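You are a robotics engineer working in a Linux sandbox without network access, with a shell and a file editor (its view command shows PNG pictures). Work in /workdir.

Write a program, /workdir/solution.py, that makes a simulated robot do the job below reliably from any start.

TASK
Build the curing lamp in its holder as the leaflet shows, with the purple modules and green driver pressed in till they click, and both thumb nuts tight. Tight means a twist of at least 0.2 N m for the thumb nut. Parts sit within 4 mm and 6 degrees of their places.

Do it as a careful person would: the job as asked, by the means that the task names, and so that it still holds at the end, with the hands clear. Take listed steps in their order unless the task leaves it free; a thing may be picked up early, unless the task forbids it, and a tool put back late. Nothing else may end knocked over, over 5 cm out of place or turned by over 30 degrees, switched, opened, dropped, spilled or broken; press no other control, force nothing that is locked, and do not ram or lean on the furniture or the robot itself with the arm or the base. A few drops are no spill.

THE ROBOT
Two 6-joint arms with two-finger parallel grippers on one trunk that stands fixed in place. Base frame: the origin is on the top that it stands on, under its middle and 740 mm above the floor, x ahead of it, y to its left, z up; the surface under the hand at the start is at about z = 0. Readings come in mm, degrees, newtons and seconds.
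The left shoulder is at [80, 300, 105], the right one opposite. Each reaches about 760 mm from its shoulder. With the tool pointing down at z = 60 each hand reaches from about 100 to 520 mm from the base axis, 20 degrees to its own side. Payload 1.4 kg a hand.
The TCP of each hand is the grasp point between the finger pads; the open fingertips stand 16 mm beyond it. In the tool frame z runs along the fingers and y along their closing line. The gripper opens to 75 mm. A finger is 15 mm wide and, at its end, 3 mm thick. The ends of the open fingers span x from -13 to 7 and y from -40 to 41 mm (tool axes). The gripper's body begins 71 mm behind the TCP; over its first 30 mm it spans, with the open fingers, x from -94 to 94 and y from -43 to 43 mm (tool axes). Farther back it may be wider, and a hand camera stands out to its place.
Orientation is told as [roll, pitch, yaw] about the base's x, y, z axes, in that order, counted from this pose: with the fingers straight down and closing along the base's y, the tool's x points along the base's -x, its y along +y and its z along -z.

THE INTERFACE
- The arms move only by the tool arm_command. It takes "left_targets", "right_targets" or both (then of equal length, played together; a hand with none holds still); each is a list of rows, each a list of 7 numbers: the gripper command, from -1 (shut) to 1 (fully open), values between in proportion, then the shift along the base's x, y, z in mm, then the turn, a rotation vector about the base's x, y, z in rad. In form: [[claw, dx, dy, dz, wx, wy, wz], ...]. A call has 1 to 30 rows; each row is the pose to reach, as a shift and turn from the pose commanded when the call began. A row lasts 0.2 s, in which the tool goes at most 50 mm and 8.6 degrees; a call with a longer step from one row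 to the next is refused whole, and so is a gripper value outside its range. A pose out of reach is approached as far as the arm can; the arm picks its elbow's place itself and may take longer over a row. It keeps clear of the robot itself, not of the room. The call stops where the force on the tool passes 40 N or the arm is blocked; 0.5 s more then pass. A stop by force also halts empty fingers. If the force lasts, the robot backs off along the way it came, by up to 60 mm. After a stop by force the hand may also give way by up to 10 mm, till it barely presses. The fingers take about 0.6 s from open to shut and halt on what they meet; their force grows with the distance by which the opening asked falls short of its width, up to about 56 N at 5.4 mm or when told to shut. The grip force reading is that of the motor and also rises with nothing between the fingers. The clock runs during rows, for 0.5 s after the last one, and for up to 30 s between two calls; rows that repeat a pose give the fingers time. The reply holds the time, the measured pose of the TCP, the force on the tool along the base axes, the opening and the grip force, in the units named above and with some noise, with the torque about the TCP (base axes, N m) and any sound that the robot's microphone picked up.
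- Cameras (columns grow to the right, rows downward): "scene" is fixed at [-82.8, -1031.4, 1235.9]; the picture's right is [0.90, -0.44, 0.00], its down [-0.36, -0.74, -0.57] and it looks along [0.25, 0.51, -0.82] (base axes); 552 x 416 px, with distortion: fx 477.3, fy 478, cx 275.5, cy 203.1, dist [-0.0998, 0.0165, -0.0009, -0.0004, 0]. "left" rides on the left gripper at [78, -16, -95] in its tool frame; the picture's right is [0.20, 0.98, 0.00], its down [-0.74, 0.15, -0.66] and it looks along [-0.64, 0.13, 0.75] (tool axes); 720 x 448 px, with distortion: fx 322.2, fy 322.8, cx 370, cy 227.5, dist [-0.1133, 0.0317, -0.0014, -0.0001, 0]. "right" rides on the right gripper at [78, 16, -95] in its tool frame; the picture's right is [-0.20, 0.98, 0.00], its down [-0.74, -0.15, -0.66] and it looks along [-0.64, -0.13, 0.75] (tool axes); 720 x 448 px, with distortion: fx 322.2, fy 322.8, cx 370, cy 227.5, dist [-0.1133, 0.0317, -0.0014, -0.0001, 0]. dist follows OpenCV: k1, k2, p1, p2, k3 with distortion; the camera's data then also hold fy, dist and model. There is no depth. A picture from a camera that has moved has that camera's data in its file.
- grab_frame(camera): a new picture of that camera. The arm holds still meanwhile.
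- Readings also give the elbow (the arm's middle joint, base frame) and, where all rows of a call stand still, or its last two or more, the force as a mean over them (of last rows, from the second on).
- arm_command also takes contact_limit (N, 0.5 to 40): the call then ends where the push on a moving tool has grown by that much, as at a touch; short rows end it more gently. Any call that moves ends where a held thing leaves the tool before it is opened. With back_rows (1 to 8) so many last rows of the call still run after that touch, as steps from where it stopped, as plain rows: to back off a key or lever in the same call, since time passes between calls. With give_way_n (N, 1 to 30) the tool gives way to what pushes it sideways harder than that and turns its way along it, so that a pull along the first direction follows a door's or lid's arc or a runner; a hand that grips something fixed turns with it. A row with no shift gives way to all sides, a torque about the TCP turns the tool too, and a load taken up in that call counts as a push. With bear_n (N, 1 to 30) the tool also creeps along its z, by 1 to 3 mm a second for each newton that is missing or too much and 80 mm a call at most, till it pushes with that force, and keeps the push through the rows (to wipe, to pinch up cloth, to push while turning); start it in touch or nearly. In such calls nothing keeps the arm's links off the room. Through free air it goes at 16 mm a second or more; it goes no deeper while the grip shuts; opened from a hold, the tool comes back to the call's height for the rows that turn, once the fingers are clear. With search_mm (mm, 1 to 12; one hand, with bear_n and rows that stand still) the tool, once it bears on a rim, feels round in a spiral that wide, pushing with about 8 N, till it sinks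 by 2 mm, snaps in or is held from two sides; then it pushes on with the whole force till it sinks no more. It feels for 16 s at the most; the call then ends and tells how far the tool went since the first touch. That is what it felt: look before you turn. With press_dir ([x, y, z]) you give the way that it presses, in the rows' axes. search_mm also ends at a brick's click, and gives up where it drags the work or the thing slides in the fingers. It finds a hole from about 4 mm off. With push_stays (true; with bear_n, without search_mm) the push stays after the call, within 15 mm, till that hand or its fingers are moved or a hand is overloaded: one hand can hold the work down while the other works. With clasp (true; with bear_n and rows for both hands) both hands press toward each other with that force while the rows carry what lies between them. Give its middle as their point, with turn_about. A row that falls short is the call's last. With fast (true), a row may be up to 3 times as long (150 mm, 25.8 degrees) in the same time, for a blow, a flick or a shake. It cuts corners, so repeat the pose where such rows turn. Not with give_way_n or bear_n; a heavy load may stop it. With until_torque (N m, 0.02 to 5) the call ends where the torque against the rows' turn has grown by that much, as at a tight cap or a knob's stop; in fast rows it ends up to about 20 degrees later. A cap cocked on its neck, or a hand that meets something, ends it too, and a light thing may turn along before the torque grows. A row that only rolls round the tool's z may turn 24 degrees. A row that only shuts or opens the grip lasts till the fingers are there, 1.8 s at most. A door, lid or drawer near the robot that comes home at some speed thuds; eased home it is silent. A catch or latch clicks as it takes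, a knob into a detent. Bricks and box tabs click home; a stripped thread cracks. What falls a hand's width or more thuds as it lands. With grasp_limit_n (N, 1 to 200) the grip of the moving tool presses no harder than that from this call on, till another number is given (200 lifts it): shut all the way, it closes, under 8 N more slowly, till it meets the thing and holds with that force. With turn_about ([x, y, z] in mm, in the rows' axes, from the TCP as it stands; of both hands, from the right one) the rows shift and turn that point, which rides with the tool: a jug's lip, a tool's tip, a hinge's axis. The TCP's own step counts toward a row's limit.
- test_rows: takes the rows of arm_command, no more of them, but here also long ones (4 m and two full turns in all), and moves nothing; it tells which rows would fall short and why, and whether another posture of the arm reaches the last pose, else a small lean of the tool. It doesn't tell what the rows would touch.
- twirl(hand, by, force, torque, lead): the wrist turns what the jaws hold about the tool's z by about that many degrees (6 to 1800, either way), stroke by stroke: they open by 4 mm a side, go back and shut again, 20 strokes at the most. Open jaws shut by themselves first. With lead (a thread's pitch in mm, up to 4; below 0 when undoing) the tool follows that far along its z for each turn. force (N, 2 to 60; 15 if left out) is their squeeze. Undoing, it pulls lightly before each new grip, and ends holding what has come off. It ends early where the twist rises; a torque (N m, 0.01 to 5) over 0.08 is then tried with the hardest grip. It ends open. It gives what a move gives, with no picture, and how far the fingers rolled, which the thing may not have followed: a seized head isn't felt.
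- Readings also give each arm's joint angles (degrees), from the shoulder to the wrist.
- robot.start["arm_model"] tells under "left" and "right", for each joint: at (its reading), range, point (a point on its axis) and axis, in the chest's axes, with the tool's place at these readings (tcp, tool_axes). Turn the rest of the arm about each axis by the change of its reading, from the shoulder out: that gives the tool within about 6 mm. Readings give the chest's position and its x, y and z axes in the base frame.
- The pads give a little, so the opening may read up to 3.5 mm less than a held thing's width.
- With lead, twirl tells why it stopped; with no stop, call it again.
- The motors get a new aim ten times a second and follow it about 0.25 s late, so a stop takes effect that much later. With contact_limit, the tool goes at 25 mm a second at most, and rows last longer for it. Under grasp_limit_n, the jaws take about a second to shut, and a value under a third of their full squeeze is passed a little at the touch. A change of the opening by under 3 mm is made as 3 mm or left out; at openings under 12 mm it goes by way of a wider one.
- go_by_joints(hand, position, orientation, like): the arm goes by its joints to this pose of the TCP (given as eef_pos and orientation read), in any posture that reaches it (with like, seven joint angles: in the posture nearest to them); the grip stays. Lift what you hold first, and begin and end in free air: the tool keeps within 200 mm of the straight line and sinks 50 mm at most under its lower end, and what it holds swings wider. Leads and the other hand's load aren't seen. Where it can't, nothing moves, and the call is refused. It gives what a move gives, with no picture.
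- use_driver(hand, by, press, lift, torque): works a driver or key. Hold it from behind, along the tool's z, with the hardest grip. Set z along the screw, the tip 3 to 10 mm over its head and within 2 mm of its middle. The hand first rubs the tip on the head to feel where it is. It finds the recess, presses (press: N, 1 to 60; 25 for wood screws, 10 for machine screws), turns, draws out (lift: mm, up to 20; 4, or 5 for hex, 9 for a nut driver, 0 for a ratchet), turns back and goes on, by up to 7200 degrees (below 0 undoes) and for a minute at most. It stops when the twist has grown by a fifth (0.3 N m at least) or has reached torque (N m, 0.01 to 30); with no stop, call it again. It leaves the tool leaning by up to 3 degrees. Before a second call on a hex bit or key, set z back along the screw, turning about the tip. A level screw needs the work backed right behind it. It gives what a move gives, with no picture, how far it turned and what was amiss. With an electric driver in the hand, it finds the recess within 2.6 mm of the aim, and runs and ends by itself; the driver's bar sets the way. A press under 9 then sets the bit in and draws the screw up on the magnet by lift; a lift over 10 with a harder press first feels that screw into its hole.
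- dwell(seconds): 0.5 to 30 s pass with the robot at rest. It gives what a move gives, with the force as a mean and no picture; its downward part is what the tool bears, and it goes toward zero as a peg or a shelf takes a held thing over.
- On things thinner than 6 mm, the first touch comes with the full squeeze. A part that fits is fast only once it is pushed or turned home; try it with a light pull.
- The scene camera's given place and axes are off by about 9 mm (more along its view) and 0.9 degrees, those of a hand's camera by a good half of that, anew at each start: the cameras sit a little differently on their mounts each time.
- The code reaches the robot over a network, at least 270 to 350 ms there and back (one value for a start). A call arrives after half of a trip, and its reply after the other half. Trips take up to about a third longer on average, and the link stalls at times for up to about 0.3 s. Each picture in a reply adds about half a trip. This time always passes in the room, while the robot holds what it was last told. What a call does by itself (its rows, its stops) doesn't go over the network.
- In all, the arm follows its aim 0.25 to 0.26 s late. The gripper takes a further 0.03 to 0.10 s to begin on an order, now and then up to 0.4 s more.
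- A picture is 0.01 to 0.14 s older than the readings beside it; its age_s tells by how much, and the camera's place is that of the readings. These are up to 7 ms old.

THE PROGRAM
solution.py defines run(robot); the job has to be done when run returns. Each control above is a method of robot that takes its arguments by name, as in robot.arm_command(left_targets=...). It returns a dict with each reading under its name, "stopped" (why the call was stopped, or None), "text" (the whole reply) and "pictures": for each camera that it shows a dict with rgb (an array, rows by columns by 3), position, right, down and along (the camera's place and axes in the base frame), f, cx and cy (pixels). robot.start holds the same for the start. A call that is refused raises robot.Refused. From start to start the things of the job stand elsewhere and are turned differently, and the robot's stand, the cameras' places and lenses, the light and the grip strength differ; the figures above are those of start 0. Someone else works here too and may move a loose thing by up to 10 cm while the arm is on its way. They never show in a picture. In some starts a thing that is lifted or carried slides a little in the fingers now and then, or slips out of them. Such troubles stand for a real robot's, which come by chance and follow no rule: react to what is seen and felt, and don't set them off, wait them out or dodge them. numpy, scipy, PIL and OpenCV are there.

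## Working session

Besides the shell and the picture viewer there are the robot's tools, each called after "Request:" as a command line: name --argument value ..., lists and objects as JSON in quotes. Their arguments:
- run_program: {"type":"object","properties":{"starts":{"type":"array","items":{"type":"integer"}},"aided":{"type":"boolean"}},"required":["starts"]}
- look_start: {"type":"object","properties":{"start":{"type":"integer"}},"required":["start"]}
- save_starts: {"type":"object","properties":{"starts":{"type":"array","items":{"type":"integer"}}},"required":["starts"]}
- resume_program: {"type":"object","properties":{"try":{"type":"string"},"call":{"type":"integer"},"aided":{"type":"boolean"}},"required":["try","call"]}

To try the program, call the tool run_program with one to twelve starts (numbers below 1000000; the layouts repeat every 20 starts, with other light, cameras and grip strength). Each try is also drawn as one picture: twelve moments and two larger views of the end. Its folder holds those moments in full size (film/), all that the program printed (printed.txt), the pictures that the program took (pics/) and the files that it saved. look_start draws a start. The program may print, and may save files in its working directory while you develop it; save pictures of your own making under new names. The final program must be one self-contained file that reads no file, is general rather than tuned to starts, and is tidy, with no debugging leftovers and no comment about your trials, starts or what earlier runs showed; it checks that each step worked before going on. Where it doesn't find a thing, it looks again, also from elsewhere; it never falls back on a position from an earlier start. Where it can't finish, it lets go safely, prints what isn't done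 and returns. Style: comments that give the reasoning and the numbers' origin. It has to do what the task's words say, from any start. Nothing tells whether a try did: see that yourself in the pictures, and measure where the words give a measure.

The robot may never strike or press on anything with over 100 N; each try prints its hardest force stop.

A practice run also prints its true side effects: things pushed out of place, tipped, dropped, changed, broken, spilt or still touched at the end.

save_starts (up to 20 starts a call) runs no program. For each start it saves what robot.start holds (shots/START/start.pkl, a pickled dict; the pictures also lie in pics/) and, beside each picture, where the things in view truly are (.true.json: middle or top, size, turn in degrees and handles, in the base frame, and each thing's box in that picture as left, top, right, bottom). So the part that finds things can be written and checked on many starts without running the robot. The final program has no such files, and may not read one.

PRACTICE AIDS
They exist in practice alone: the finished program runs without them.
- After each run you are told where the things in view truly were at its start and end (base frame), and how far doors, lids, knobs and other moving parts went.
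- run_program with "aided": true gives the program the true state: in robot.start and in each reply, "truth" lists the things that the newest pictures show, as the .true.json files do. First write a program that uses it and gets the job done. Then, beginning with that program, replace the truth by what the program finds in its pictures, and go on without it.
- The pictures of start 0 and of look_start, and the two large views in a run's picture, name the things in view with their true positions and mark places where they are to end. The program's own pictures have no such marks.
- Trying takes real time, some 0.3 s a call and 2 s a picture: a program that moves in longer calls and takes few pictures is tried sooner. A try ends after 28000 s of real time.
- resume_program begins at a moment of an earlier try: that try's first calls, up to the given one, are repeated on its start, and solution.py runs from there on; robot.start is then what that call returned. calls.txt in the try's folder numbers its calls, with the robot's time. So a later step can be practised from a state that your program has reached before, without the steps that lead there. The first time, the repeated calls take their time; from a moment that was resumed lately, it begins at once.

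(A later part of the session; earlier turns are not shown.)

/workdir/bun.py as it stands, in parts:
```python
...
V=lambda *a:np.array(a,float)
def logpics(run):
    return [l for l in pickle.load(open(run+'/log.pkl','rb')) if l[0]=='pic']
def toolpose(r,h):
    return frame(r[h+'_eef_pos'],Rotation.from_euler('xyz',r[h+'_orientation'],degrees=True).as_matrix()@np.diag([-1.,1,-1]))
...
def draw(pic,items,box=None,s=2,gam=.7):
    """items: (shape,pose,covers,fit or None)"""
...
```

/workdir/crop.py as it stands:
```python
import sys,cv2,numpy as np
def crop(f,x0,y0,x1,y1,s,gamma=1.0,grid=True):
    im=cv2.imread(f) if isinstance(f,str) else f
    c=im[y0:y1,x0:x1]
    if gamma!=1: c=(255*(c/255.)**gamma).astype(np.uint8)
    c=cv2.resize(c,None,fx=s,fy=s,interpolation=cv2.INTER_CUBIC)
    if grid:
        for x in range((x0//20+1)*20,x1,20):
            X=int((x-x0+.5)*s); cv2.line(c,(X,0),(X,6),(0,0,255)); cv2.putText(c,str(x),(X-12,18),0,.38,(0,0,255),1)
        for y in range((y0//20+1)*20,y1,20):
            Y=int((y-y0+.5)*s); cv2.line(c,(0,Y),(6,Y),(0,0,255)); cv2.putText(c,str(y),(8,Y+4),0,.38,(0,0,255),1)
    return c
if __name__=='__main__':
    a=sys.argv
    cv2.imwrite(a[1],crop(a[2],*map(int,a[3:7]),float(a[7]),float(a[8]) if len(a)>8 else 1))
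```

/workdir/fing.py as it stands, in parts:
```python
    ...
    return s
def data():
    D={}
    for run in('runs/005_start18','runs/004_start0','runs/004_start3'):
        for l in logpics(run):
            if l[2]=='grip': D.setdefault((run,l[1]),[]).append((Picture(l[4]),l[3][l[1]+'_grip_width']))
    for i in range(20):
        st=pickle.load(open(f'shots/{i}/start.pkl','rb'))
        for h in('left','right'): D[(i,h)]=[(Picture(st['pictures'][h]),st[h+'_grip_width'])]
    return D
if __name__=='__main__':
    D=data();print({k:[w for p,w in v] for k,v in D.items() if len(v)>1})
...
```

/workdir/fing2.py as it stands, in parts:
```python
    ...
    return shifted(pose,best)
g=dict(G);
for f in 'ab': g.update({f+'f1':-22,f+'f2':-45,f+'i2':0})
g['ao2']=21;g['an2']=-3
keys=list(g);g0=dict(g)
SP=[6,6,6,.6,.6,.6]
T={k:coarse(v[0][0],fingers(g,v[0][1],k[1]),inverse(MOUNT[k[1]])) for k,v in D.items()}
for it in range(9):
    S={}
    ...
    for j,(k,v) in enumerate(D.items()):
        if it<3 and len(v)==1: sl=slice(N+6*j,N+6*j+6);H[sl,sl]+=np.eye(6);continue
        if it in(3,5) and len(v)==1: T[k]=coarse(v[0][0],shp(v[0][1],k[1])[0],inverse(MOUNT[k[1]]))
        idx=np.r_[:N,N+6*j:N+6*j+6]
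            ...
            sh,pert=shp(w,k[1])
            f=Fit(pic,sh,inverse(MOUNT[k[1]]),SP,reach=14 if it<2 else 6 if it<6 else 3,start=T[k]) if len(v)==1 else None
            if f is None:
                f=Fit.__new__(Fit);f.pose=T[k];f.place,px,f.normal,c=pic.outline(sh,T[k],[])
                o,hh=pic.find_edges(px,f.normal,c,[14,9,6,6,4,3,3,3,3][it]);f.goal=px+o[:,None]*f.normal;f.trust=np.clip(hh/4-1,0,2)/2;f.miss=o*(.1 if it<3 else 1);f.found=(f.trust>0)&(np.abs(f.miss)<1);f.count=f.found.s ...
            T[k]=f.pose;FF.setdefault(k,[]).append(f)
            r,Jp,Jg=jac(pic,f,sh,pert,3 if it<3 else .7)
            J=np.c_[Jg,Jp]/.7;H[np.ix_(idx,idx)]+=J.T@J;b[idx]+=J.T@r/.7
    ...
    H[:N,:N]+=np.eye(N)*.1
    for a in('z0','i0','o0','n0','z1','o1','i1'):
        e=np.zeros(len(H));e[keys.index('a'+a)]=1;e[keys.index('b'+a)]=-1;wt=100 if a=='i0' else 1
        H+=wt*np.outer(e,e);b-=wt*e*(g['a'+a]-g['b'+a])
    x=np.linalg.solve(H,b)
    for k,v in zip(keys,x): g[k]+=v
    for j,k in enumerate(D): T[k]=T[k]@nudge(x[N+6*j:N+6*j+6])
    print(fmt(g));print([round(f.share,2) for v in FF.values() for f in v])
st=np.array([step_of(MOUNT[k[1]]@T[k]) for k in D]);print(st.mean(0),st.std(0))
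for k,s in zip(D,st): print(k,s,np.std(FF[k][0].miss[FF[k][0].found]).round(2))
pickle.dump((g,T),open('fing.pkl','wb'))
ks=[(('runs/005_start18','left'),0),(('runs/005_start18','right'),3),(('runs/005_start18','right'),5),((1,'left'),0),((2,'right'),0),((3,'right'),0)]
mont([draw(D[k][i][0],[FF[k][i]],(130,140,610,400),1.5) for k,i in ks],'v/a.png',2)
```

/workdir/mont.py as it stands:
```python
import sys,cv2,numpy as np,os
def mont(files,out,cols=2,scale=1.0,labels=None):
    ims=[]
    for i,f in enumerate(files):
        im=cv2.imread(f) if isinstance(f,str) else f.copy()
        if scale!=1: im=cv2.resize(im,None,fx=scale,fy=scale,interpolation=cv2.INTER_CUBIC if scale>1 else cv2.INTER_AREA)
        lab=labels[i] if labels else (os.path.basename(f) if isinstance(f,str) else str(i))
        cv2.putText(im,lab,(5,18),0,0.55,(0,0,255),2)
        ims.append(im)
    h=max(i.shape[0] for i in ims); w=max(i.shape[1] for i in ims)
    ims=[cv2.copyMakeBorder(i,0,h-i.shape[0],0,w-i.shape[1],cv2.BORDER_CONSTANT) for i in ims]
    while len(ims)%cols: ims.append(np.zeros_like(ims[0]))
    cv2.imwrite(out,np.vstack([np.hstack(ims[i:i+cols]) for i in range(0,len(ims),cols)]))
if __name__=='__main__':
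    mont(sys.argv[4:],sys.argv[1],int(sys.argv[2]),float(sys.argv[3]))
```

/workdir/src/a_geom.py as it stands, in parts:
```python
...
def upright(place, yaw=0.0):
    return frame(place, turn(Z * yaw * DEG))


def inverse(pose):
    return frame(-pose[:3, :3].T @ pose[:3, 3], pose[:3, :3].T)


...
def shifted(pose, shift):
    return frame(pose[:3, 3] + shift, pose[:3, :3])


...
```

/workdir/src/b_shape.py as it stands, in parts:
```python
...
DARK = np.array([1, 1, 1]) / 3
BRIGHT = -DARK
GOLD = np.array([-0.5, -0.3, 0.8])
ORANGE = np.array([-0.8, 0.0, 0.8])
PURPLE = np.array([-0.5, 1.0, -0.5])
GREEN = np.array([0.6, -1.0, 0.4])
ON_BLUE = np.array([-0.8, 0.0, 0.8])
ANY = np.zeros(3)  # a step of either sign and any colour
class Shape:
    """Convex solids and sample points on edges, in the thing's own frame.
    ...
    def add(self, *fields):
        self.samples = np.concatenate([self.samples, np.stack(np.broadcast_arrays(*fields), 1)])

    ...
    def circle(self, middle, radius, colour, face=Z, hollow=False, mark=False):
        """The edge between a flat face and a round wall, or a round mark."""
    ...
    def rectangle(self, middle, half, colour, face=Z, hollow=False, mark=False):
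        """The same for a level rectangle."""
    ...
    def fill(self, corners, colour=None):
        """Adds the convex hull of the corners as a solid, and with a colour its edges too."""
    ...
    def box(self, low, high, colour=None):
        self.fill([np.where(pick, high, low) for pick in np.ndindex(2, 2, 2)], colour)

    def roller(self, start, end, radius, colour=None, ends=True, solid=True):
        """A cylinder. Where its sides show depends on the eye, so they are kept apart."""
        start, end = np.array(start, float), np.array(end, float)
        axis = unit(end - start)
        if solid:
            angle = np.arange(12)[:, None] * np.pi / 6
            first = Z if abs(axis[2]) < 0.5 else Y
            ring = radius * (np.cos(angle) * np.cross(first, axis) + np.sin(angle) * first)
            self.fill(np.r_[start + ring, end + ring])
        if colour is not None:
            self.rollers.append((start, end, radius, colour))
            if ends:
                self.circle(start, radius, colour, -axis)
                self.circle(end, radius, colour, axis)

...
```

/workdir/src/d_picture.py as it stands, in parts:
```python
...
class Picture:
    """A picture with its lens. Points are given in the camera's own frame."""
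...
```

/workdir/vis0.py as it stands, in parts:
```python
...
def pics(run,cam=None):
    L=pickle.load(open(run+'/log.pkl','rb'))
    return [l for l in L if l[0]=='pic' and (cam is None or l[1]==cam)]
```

View /workdir/v/a.png

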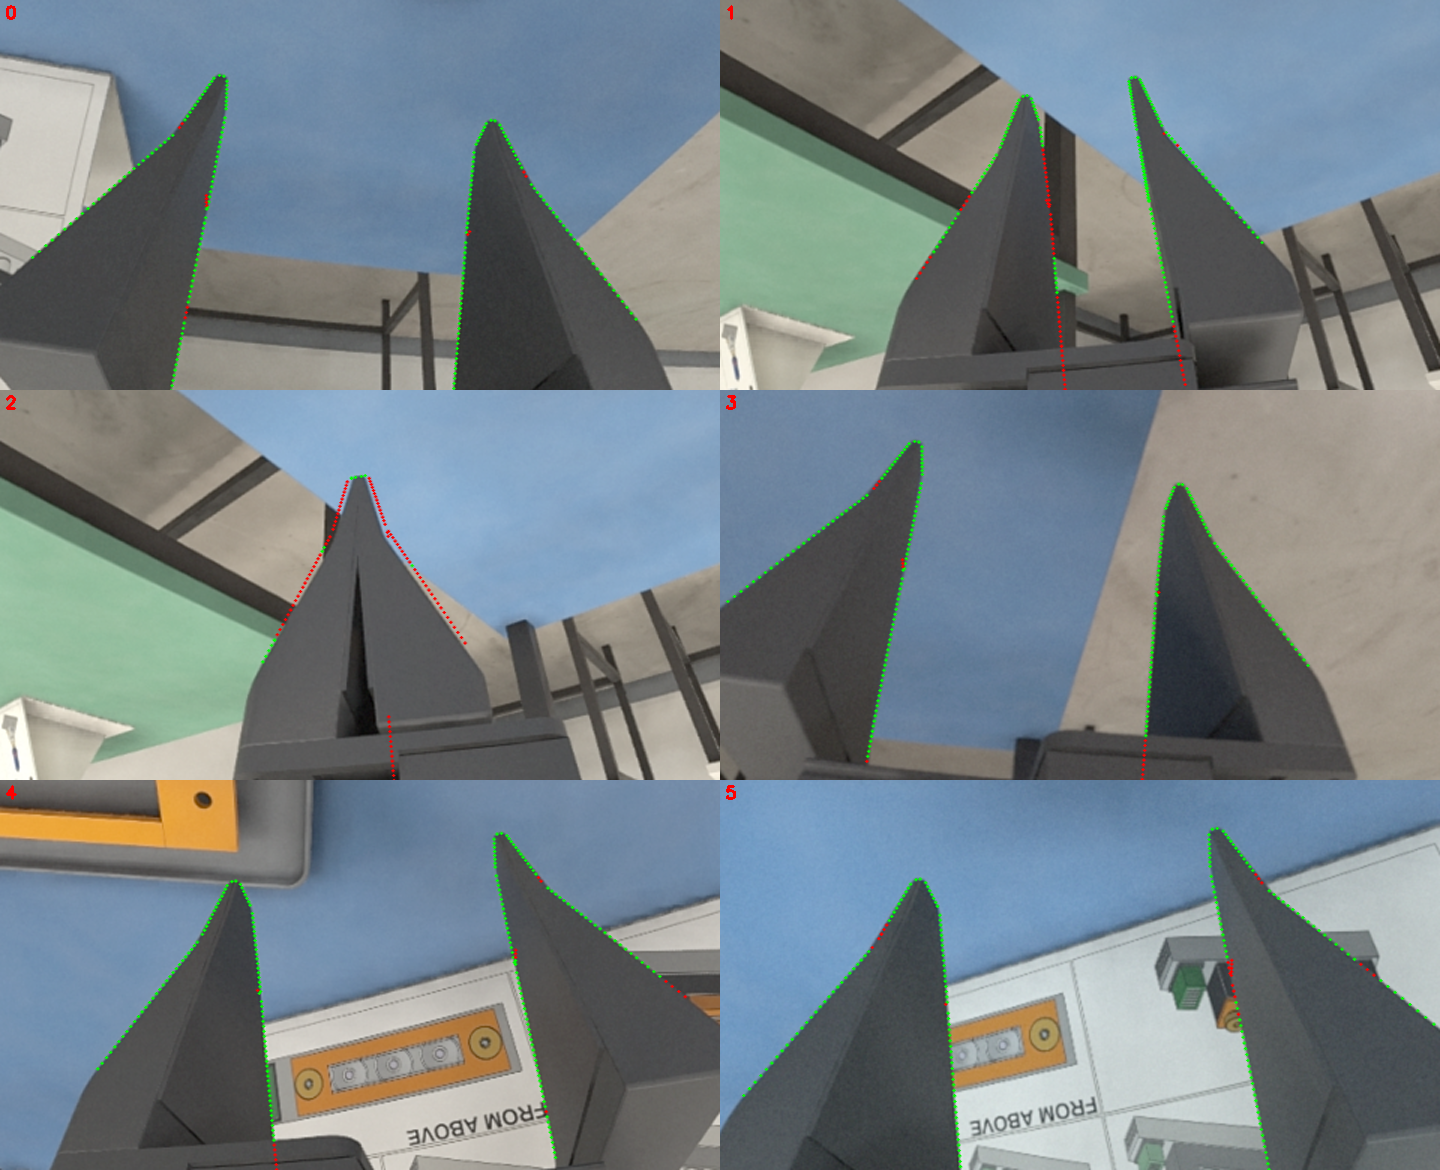

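```bash
cd /workdir && python - <<'E'
import re
s=open('fing.py').read()
s=s[:s.index('G={}')]+'''G=dict(z0=15.5,n0=6.2,f0=-6,o0=3,i0=0,z1=-7,n1=4.6,f1=-23,o1=7.5,i1=0,n2=7.5,f2=-62,o2=21,i2=3.2)
Z2=-48
def fingers(g,w,h):
    s=Shape(1.5)
    for side in(1,-1):
        zs=(g['z0'],g['z1'],Z2)
        sec=[[(x,side*(w/2+y),zs[k]) for x in(g[f'n{k}'],g[f'f{k}']) for y in(g[f'i{k}'],g[f'o{k}'])] for k in range(3)]
        for k in range(2): s.fill(sec[k]+sec[k+1],DARK)
    s.samples=s.samples[(s.samples[:,0,2]>Z2+.5)&(s.samples[:,0,0]>-42)&(np.abs(s.samples[:,0,2]-g['z1'])>.01)]
    return s
'''+s[s.index('def data'):s.index('if __name__')]
s=s.replace("if l[2]=='grip':","if l[2]=='grip' and l[3][l[1]+'_grip_width']>5:")
open('fing.py','w').write(s)
s=open('fing2.py').read()
s=s[:s.index("g=dict(G);")]+"g=dict(G)\n"+s[s.index("keys=list(g)"):]
s=s[:s.index("    for a in('z0'")]+s[s.index("    x=np.linalg.solve(H,b)"):]
s=s.replace("print([round(f.share,2) for v in FF.values() for f in v])","print(np.mean([f.share for v in FF.values() for f in v]),np.mean([f.miss[f.found].std() for v in FF.values() for f in v]))").replace("'right'),5)","'right'),4)").replace("it<3 and len(v)==1","it<0").replace("range(9)","range(12)").replace("[14,9,6,6,4,3,3,3,3][it]","([6,4]+[3]*20)[it]").replace("(.1 if it<3 else 1)","1").replace("3 if it<3 else .7","1.5 if it<3 else .7").replace("it in(3,5)","it in(1,)").replace("reach=14 if it<2 else 6 if it<6 else 3","reach=6 if it<3 else 3")
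s=s.replace("for k,s in zip(D,st): print","for k,s in list(zip(D,st))[:12]: print")
open('fing2.py','w').write(s)
E
time python fing2.py; python -c "
import pickle
st=pickle.load(open('shots/0/start.pkl','rb'));print(st['arm_model']['right'])"
```

```text
[-11.5  -36.5   12.74]
[-63.03 -37.5  -54.49]
[-8.66 36.5   8.91]
[-53.59  37.5  -45.89]
dict(z0=15.37,n0=6.46,f0=-5.28,o0=2.79,i0=-0.10,z1=-10.05,n1=6.16,f1=-27.09,o1=7.38,i1=0.46,n2=6.85,f2=-62.58,o2=22.42,i2=3.54)
0.828693334070825 0.4033239051129016
dict(z0=15.32,n0=6.31,f0=-5.47,o0=2.78,i0=-0.11,z1=-11.05,n1=6.22,f1=-28.56,o1=7.51,i1=0.63,n2=6.38,f2=-61.63,o2=22.82,i2=3.35)
0.972322508306623 0.23597840772490689
dict(z0=15.20,n0=6.26,f0=-5.57,o0=2.78,i0=-0.11,z1=-11.33,n1=6.18,f1=-28.92,o1=7.54,i1=0.68,n2=6.27,f2=-61.39,o2=22.80,i2=3.25)
0.9768147198036845 0.2054668930647766
dict(z0=15.14,n0=6.26,f0=-5.61,o0=2.77,i0=-0.11,z1=-11.46,n1=6.19,f1=-29.03,o1=7.55,i1=0.70,n2=6.22,f2=-61.55,o2=22.79,i2=3.24)
0.9766187950387943 0.20313154332379652
dict(z0=15.14,n0=6.25,f0=-5.66,o0=2.78,i0=-0.11,z1=-11.48,n1=6.17,f1=-29.07,o1=7.55,i1=0.71,n2=6.20,f2=-61.60,o2=22.79,i2=3.23)
0.9762934703485846 0.20167545694520322
dict(z0=15.15,n0=6.24,f0=-5.69,o0=2.78,i0=-0.10,z1=-11.48,n1=6.16,f1=-29.09,o1=7.55,i1=0.71,n2=6.19,f2=-61.61,o2=22.79,i2=3.22)
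0.9763903320301034 0.20182422293024396
dict(z0=15.15,n0=6.23,f0=-5.70,o0=2.78,i0=-0.10,z1=-11.49,n1=6.16,f1=-29.11,o1=7.55,i1=0.72,n2=6.19,f2=-61.61,o2=22.79,i2=3.22)
0.9763903320301034 0.20192649947577865
dict(z0=15.15,n0=6.23,f0=-5.71,o0=2.78,i0=-0.10,z1=-11.49,n1=6.16,f1=-29.11,o1=7.55,i1=0.72,n2=6.18,f2=-61.61,o2=22.79,i2=3.21)
0.9764871937116222 0.20219657529230123
dict(z0=15.15,n0=6.23,f0=-5.71,o0=2.78,i0=-0.10,z1=-11.49,n1=6.16,f1=-29.11,o1=7.55,i1=0.72,n2=6.18,f2=-61.60,o2=22.79,i2=3.21)
0.9764871937116222 0.20221595017702124
dict(z0=15.15,n0=6.23,f0=-5.72,o0=2.78,i0=-0.10,z1=-11.49,n1=6.16,f1=-29.12,o1=7.55,i1=0.72,n2=6.18,f2=-61.60,o2=22.79,i2=3.21)
0.9764871937116222 0.20217974209100323
dict(z0=15.15,n0=6.23,f0=-5.72,o0=2.78,i0=-0.10,z1=-11.49,n1=6.16,f1=-29.12,o1=7.55,i1=0.72,n2=6.18,f2=-61.60,o2=22.79,i2=3.21)
0.9764871937116222 0.20224575652179774
dict(z0=15.15,n0=6.23,f0=-5.72,o0=2.78,i0=-0.10,z1=-11.49,n1=6.16,f1=-29.12,o1=7.55,i1=0.72,n2=6.18,f2=-61.60,o2=22.79,i2=3.21)
0.9764871937116222 0.20218906930557806
[ 0.01 -0.37 -0.02  0.12  0.07  0.03] [5.61 3.35 5.43 0.3  0.3  0.29]
('runs/005_start18', 'left') [-7.82  1.   -1.89 -0.05  0.17 -0.06] 0.18
('runs/005_start18', 'right') [-10.42  -1.69   6.37  -0.05   0.39  -0.09] 0.19
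('runs/004_start0', 'right') [ 7.97 -0.   -7.62 -0.03  0.08  0.29] 0.25
('runs/004_start3', 'right') [ 4.71 -3.06 -8.82  0.36  0.29  0.55] 0.22
(0, 'left') [ 8.08  3.41 -1.52  0.21  0.02  0.25] 0.19
(0, 'right') [ 8.02 -0.02 -7.63 -0.    0.05  0.31] 0.21
(1, 'left') [-7.2  -7.86  6.77  0.32  0.16 -0.31] 0.17
(1, 'right') [ 0.06 -2.66  4.23  0.15  0.25 -0.23] 0.2
(2, 'left') [-2.31  2.9   5.73 -0.09  0.64 -0.15] 0.19
(2, 'right') [-5.42  0.55  3.12  0.51  0.25 -0.22] 0.21
(3, 'left') [ 3.8  -8.7  -3.06  0.76 -0.15  0.04] 0.18
(3, 'right') [ 4.73 -3.13 -8.75  0.29  0.27  0.43] 0.21
{'at': [0.41, 26.24, 0.0, 73.48, 81.83, 89.85, 0.67], 'range': [[-148.0, 173.0], [-88.0, 118.0], [0.0, 0.0], [2.0, 175.0], [-88.0, 88.0], [2.0, 178.0], [-118.0, 118.0]], 'point': [[60.0, -300.0, -40.9], [80.0, -299.8, 0.0], [80.0, -299.8, 0.0], [196.7, -299.0, 236.8], [448.3, -297.2, 254.6], [485.8, -296.9, 179.6], [445.4, -297.1, 145.4]], 'axis': [[0.0, 0.0, 1.0], [-0.0072, 1.0, 0.0], [0.0, 0.0, 0.0], [-0.0072, 1.0, 0.0], [-0.0072, 1.0, 0.0], [-0.9996, -0.0072, 0.0269], [-0.027, 0.0024, -0.9996]], 'slides': [False, False, False, False, False, False, False], 'tcp': [397.9, -296.6, 15.6], 'tool_axes': [[-0.9996, 0.0044, 0.027], [0.0044, 1.0, 0.0023], [-0.027, 0.0024, -0.9996]]}
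real	0m32.544s
user	0m31.589s
sys	0m1.592s
```

```bash
cd /workdir && python -c "
from vis0 import *
from crop import crop
from mont import mont
P=pics('runs/005_start18')
c=lambda i,x,y,w,h,s,g=.7:crop(P[i][4]['rgb'][:,:,::-1].copy(),x,y,x+w,y+h,s,g,False)
mont([c(27,330,150,90,90,4),c(28,330,130,90,90,4),c(26,330,120,90,90,4),c(8,610,40,90,90,4),c(25,330,135,100,100,3.6),c(20,325,100,100,100,3.6),c(19,185,60,100,100,3.6),c(28,310,200,90,90,4),c(69,330,140,90,90,4),c(70,330,120,90,90,4),c(69,480,120,90,90,4),c(47,20,35,90,90,4)],'v/a.png',4)
mont([c(61,320,80,140,130,3.4),c(60,300,40,140,130,3.4),c(63,300,40,140,130,3.4),c(7,150,0,140,140,3.4,.4),c(7,440,95,140,140,3.4,.4),c(10,290,100,140,140,3.4,.4),c(51,230,80,140,130,3.4),c(51,430,60,140,130,3.4),c(54,310,10,140,130,3.4)],'v/b.png',3)
"
```

```text
(no output)
```

View /workdir/v/a.png

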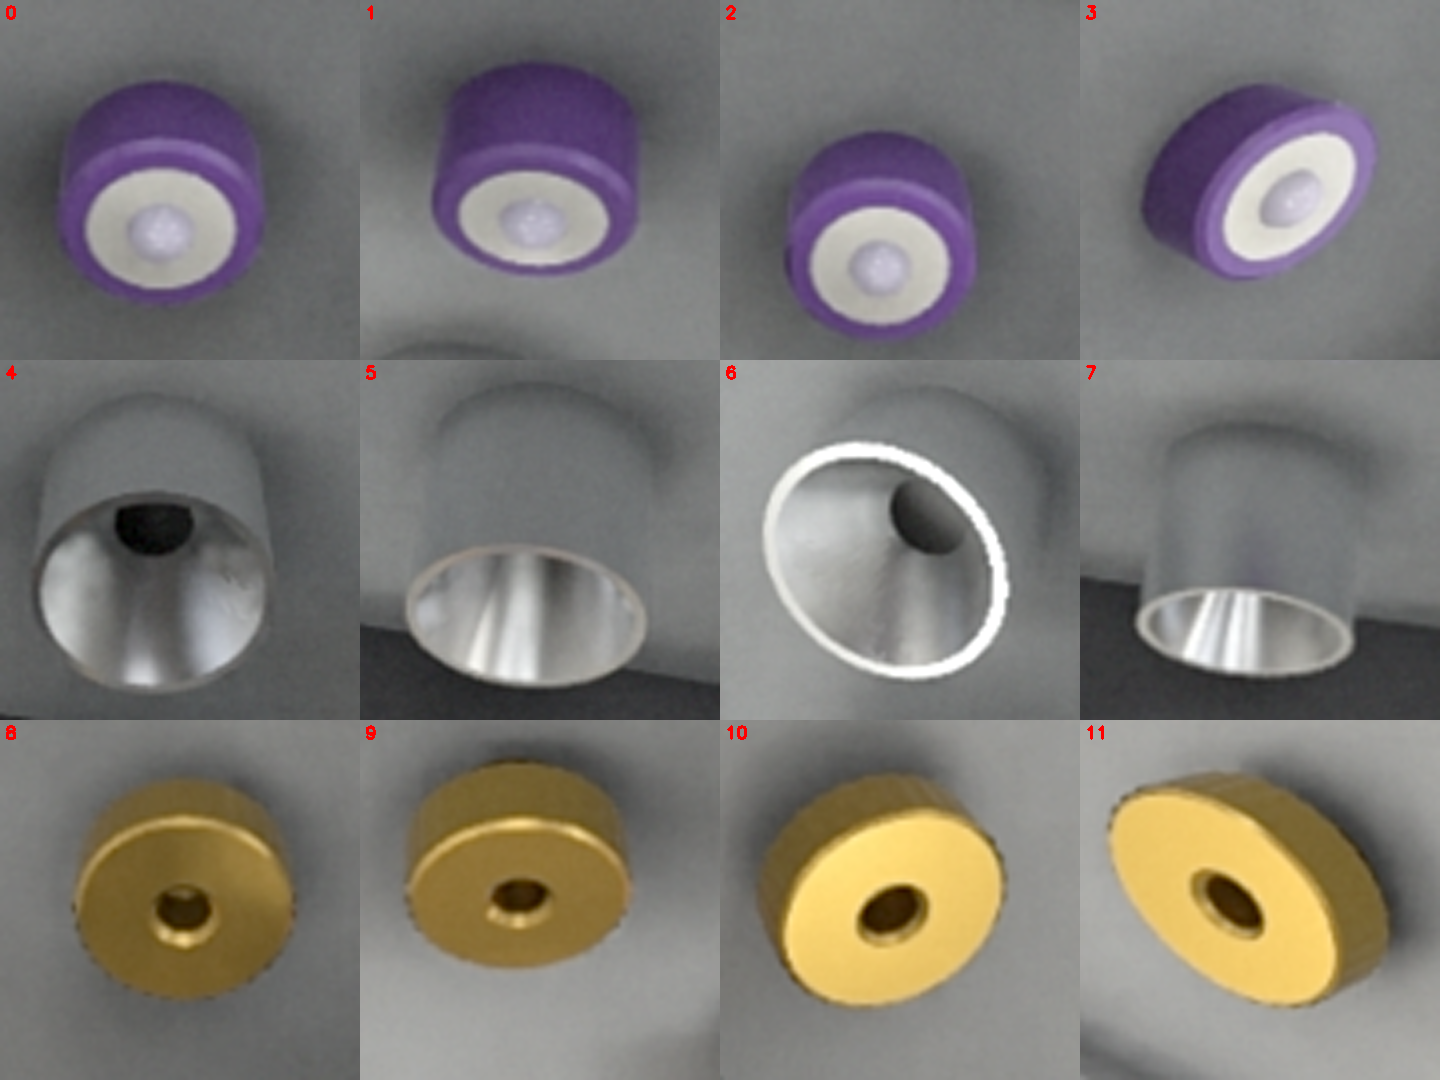

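View /workdir/v/b.png

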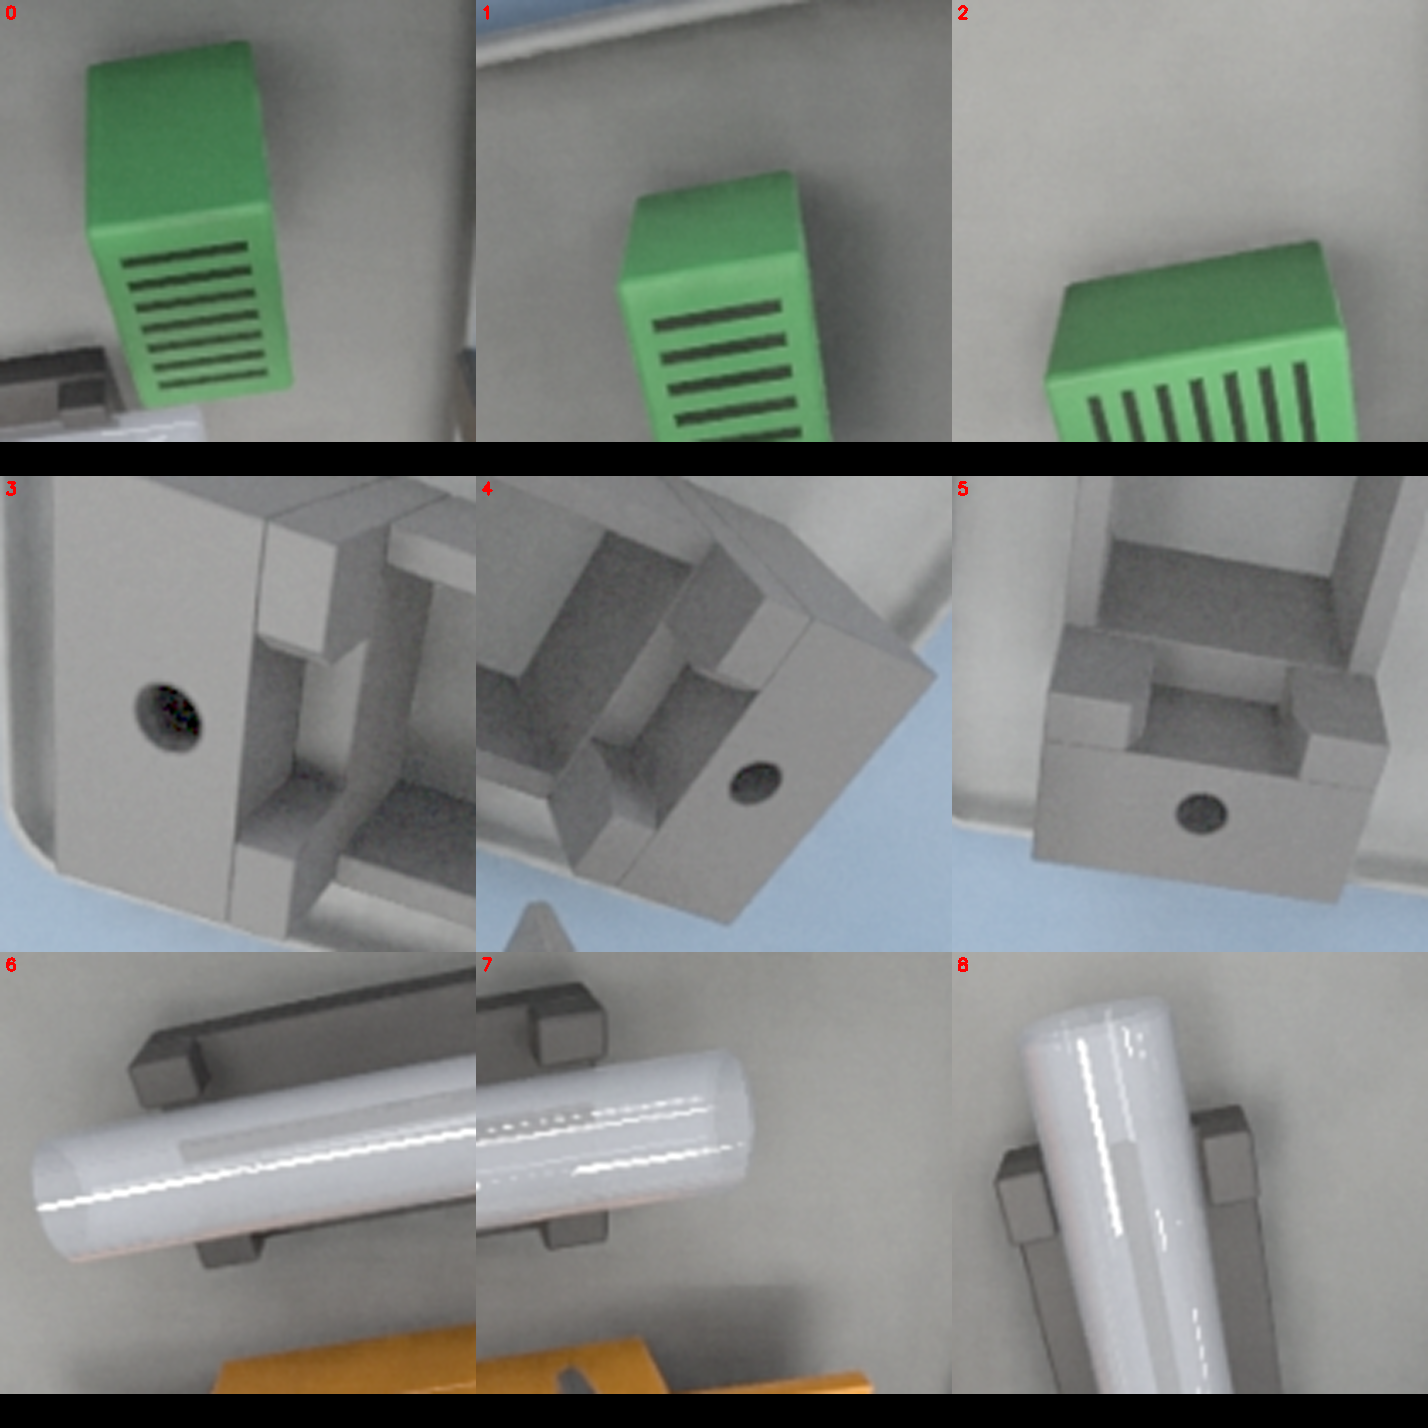

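```bash
cd /workdir && cat > shapes_dev.py <<'E'
from bun import *
G={}
G['lamp']=dict(zt=45.5,y0=20.7,gro=7.8,gri=4.9,ro=15.85,ri=12.76,rh=3.75,dy=-104.44,fxo=25.65,fyo=16.5,fxi=23,fyi=14.15,fh=4.6,px=10.5,pa=2.33,pb=6.85,hx=45.2,hy=155.8,hz=5.1,sy=78,sr=3,tx=27.75,ty=124.7,sz=113,sc=20.7)
def lamp(g):
    s=Shape(3);zt=g['zt']
    s.box((-g['tx']+.3,-g['ty']+.3,5),(g['tx']-.3,g['ty']-.3,zt-.1))
    for k in(-1,0,1):
        c=V(0,g['y0']+k*40,zt)
        s.circle(c+.2*Z,g['gro'],GOLD,mark=True);s.circle(c+.2*Z,g['gri'],GOLD,hollow=True,mark=True)
    t=Shape(3)
    for k in(-1,0,1):
        c=V(0,g['y0']+k*40,zt)
        for r,ho in((g['ro'],False),(g['ri'],True)):
            t.circle(c,r,DARK,-Z,ho);t.circle(c+g['rh']*Z,r,DARK,Z,ho)
    c=V(0,g['dy'],zt)
    for half,ho in((V(g['fxo'],g['fyo']),False),(V(g['fxi'],g['fyi']),True)):
        t.rectangle(c,half,DARK,-Z,ho);t.rectangle(c+g['fh']*Z,half,DARK,Z,ho)
    s.add(*t.samples.transpose(1,0,2))
    for sx in(-1,1): s.rectangle(c+V(sx*g['px'],0,.2),V(g['pa'],g['pb']),GOLD,mark=True)
    s.spacing=6
    s.rectangle(V(0,0,g['hz']),V(g['hx'],g['hy']),ON_BLUE);s.rectangle(V(0,0,0),V(g['hx'],g['hy']),ON_BLUE,-Z)
    s.rectangle(V(0,0,zt),V(g['tx'],g['ty']),ANY)
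    s.spacing=3
    for sy in(-1,1): s.roller((0,g['sc']+sy*g['sy'],zt+10),(0,g['sc']+sy*g['sy'],g['sz']),g['sr'],ANY)
    return s
G['module']=dict(r=12,h=11.8,z0=.3,wr=8.5,wz=13.2)
def module(g):
    s=Shape(2);s.roller((0,0,g['z0']),(0,0,g['h']),g['r'],PURPLE);s.circle(Z*g['wz'],g['wr'],BRIGHT,mark=True);return s
G['reflector']=dict(r=16.5,h=28,ri=15,z0=0,rb=16.5)
def reflector(g):
    s=Shape(2);s.roller((0,0,g['z0']),(0,0,g['h']-.1),g['r'],ANY,ends=False);s.circle(Z*g['z0'],g['rb'],ANY,-Z)
    s.circle(Z*g['h'],g['r'],ANY,mark=True);s.circle(Z*g['h'],g['ri'],ANY,mark=True);return s
G['nut']=dict(r=13,h=15.7,z0=6,hr=3,hz=15)
def nut(g):
    s=Shape(2);s.roller((0,0,g['z0']),(0,0,g['h']),g['r'],GOLD);s.circle(Z*max(g['hz'],g['h']),g['hr'],DARK,mark=True);return s
G['driver']=dict(x=21.7,y=12.7,z0=.3,h=35.7,sx=1,sy=9,sp=5,sz=36.1)
def driver(g):
    s=Shape(2.5);s.box((-g['x'],-g['y'],g['z0']),(g['x'],g['y'],g['h']),GREEN)
    for k in range(-3,4): s.rectangle(V(k*g['sp'],0,g['sz']),V(g['sx'],g['sy']),DARK,mark=True)
    return s
G['housing']=dict(x=25,y=92,h=56,yb=60,yc=68,xw=20,hw=36,xn=10.5,hn=36,hr=4,hy=78,xo=25)
def housing(g):
    s=Shape(3)
    for a in(-1,1):
        s.box((-g['x'],a*g['yc'],0),(g['x'],a*g['y'],g['h']),DARK)
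        s.box((-g['x'],a*g['yb'],0),(g['x'],a*g['yc'],g['hn']),DARK)
        s.box((a*g['xw'],-g['yb'],0),(a*g['xo'],g['yb'],g['hw']),DARK)
        for b in(-1,1): s.box((b*g['xn'],a*g['yb'],g['hn']),(b*g['x'],a*g['yc'],g['h']),DARK)
        s.circle(V(0,a*g['hy'],g['h']),g['hr'],DARK,mark=True)
    return s
G['hood']=dict(x=25,y=92,h=24,hf=19,yw=57,xw=12,ys=57,xs=25,xi=21,hr=4,hy=78)
def hood(g):
    s=Shape(3)
    for a in(-1,1):
        s.box((-g['x'],a*g['yw'],g['hf']),(g['x'],a*g['y'],g['h']),ORANGE)
        s.box((a*g['xw'],-g['yw'],g['hf']),(a*g['x'],g['yw'],g['h']),ORANGE)
        s.box((a*g['xi'],-g['ys'],0),(a*g['xs'],g['ys'],g['hf']),ORANGE)
        s.circle(V(0,a*g['hy'],g['h']),g['hr'],BRIGHT*-1,mark=True)
    return s
G['lens']=dict(r=10,y=67.5)
def lens(g):
    s=Shape(3);s.roller((0,-g['y'],10),(0,g['y'],10),g['r'],V(0,-.2,-.8));return s
B=dict(lamp=lamp,module=module,reflector=reflector,nut=nut,driver=driver,housing=housing,hood=hood,lens=lens)
NAME={'finned lamp base':'lamp','light module':'module','reflector':'reflector','thumb nut':'nut','driver block':'driver','lamp housing':'housing','glare hood':'hood','rod lens':'lens'}
def true_pose(t):
    k=NAME[t['name']];c=t['centre']
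    z=0 if k=='lamp' else t['foot_top_z'][0]
    return k,upright((c[0],c[1],z),t['yaw']+(0 if k=='lens' else 90))
import fing
FG=dict(z0=15.95,n0=6.2,f0=-5.72,o0=2.78,i0=-0.10,z1=-10.7,n1=6.2,f1=-29.12,o1=7.55,i1=0.72,n2=6.2,f2=-62.3,o2=23.1,i2=3.25)
def mount_of(run,h):
    g,T=pickle.load(open('fing.pkl','rb'))
    return shifted(inverse(T[(run,h)]),.8*Z)
E
cat > cal1.py <<'E'
from shapes_dev import *
from kin0 import Kin
run='runs/005_start18'
L=pickle.load(open(run+'/log.pkl','rb'));P=logpics(run)
S={k:B[k](G[k]) for k in B}
things={}
for l in P:
    for t in l[5]:
        if t['name'] in NAME: things[(t['name'],*t['centre'])]=true_pose(t)
things=list(things.values())
ims=[]
for i in (33,9,25,75,42,63):
    l=P[i];pic=Picture(l[4]);cam=toolpose(l[3],l[1])@mount_of(run,l[1])
    ims.append(draw(pic,[(S[k],inverse(cam)@T,[]) for k,T in things],s=1))
mont(ims,'v/a.png',2)
E
python cal1.py
```

```text
(no output)
```

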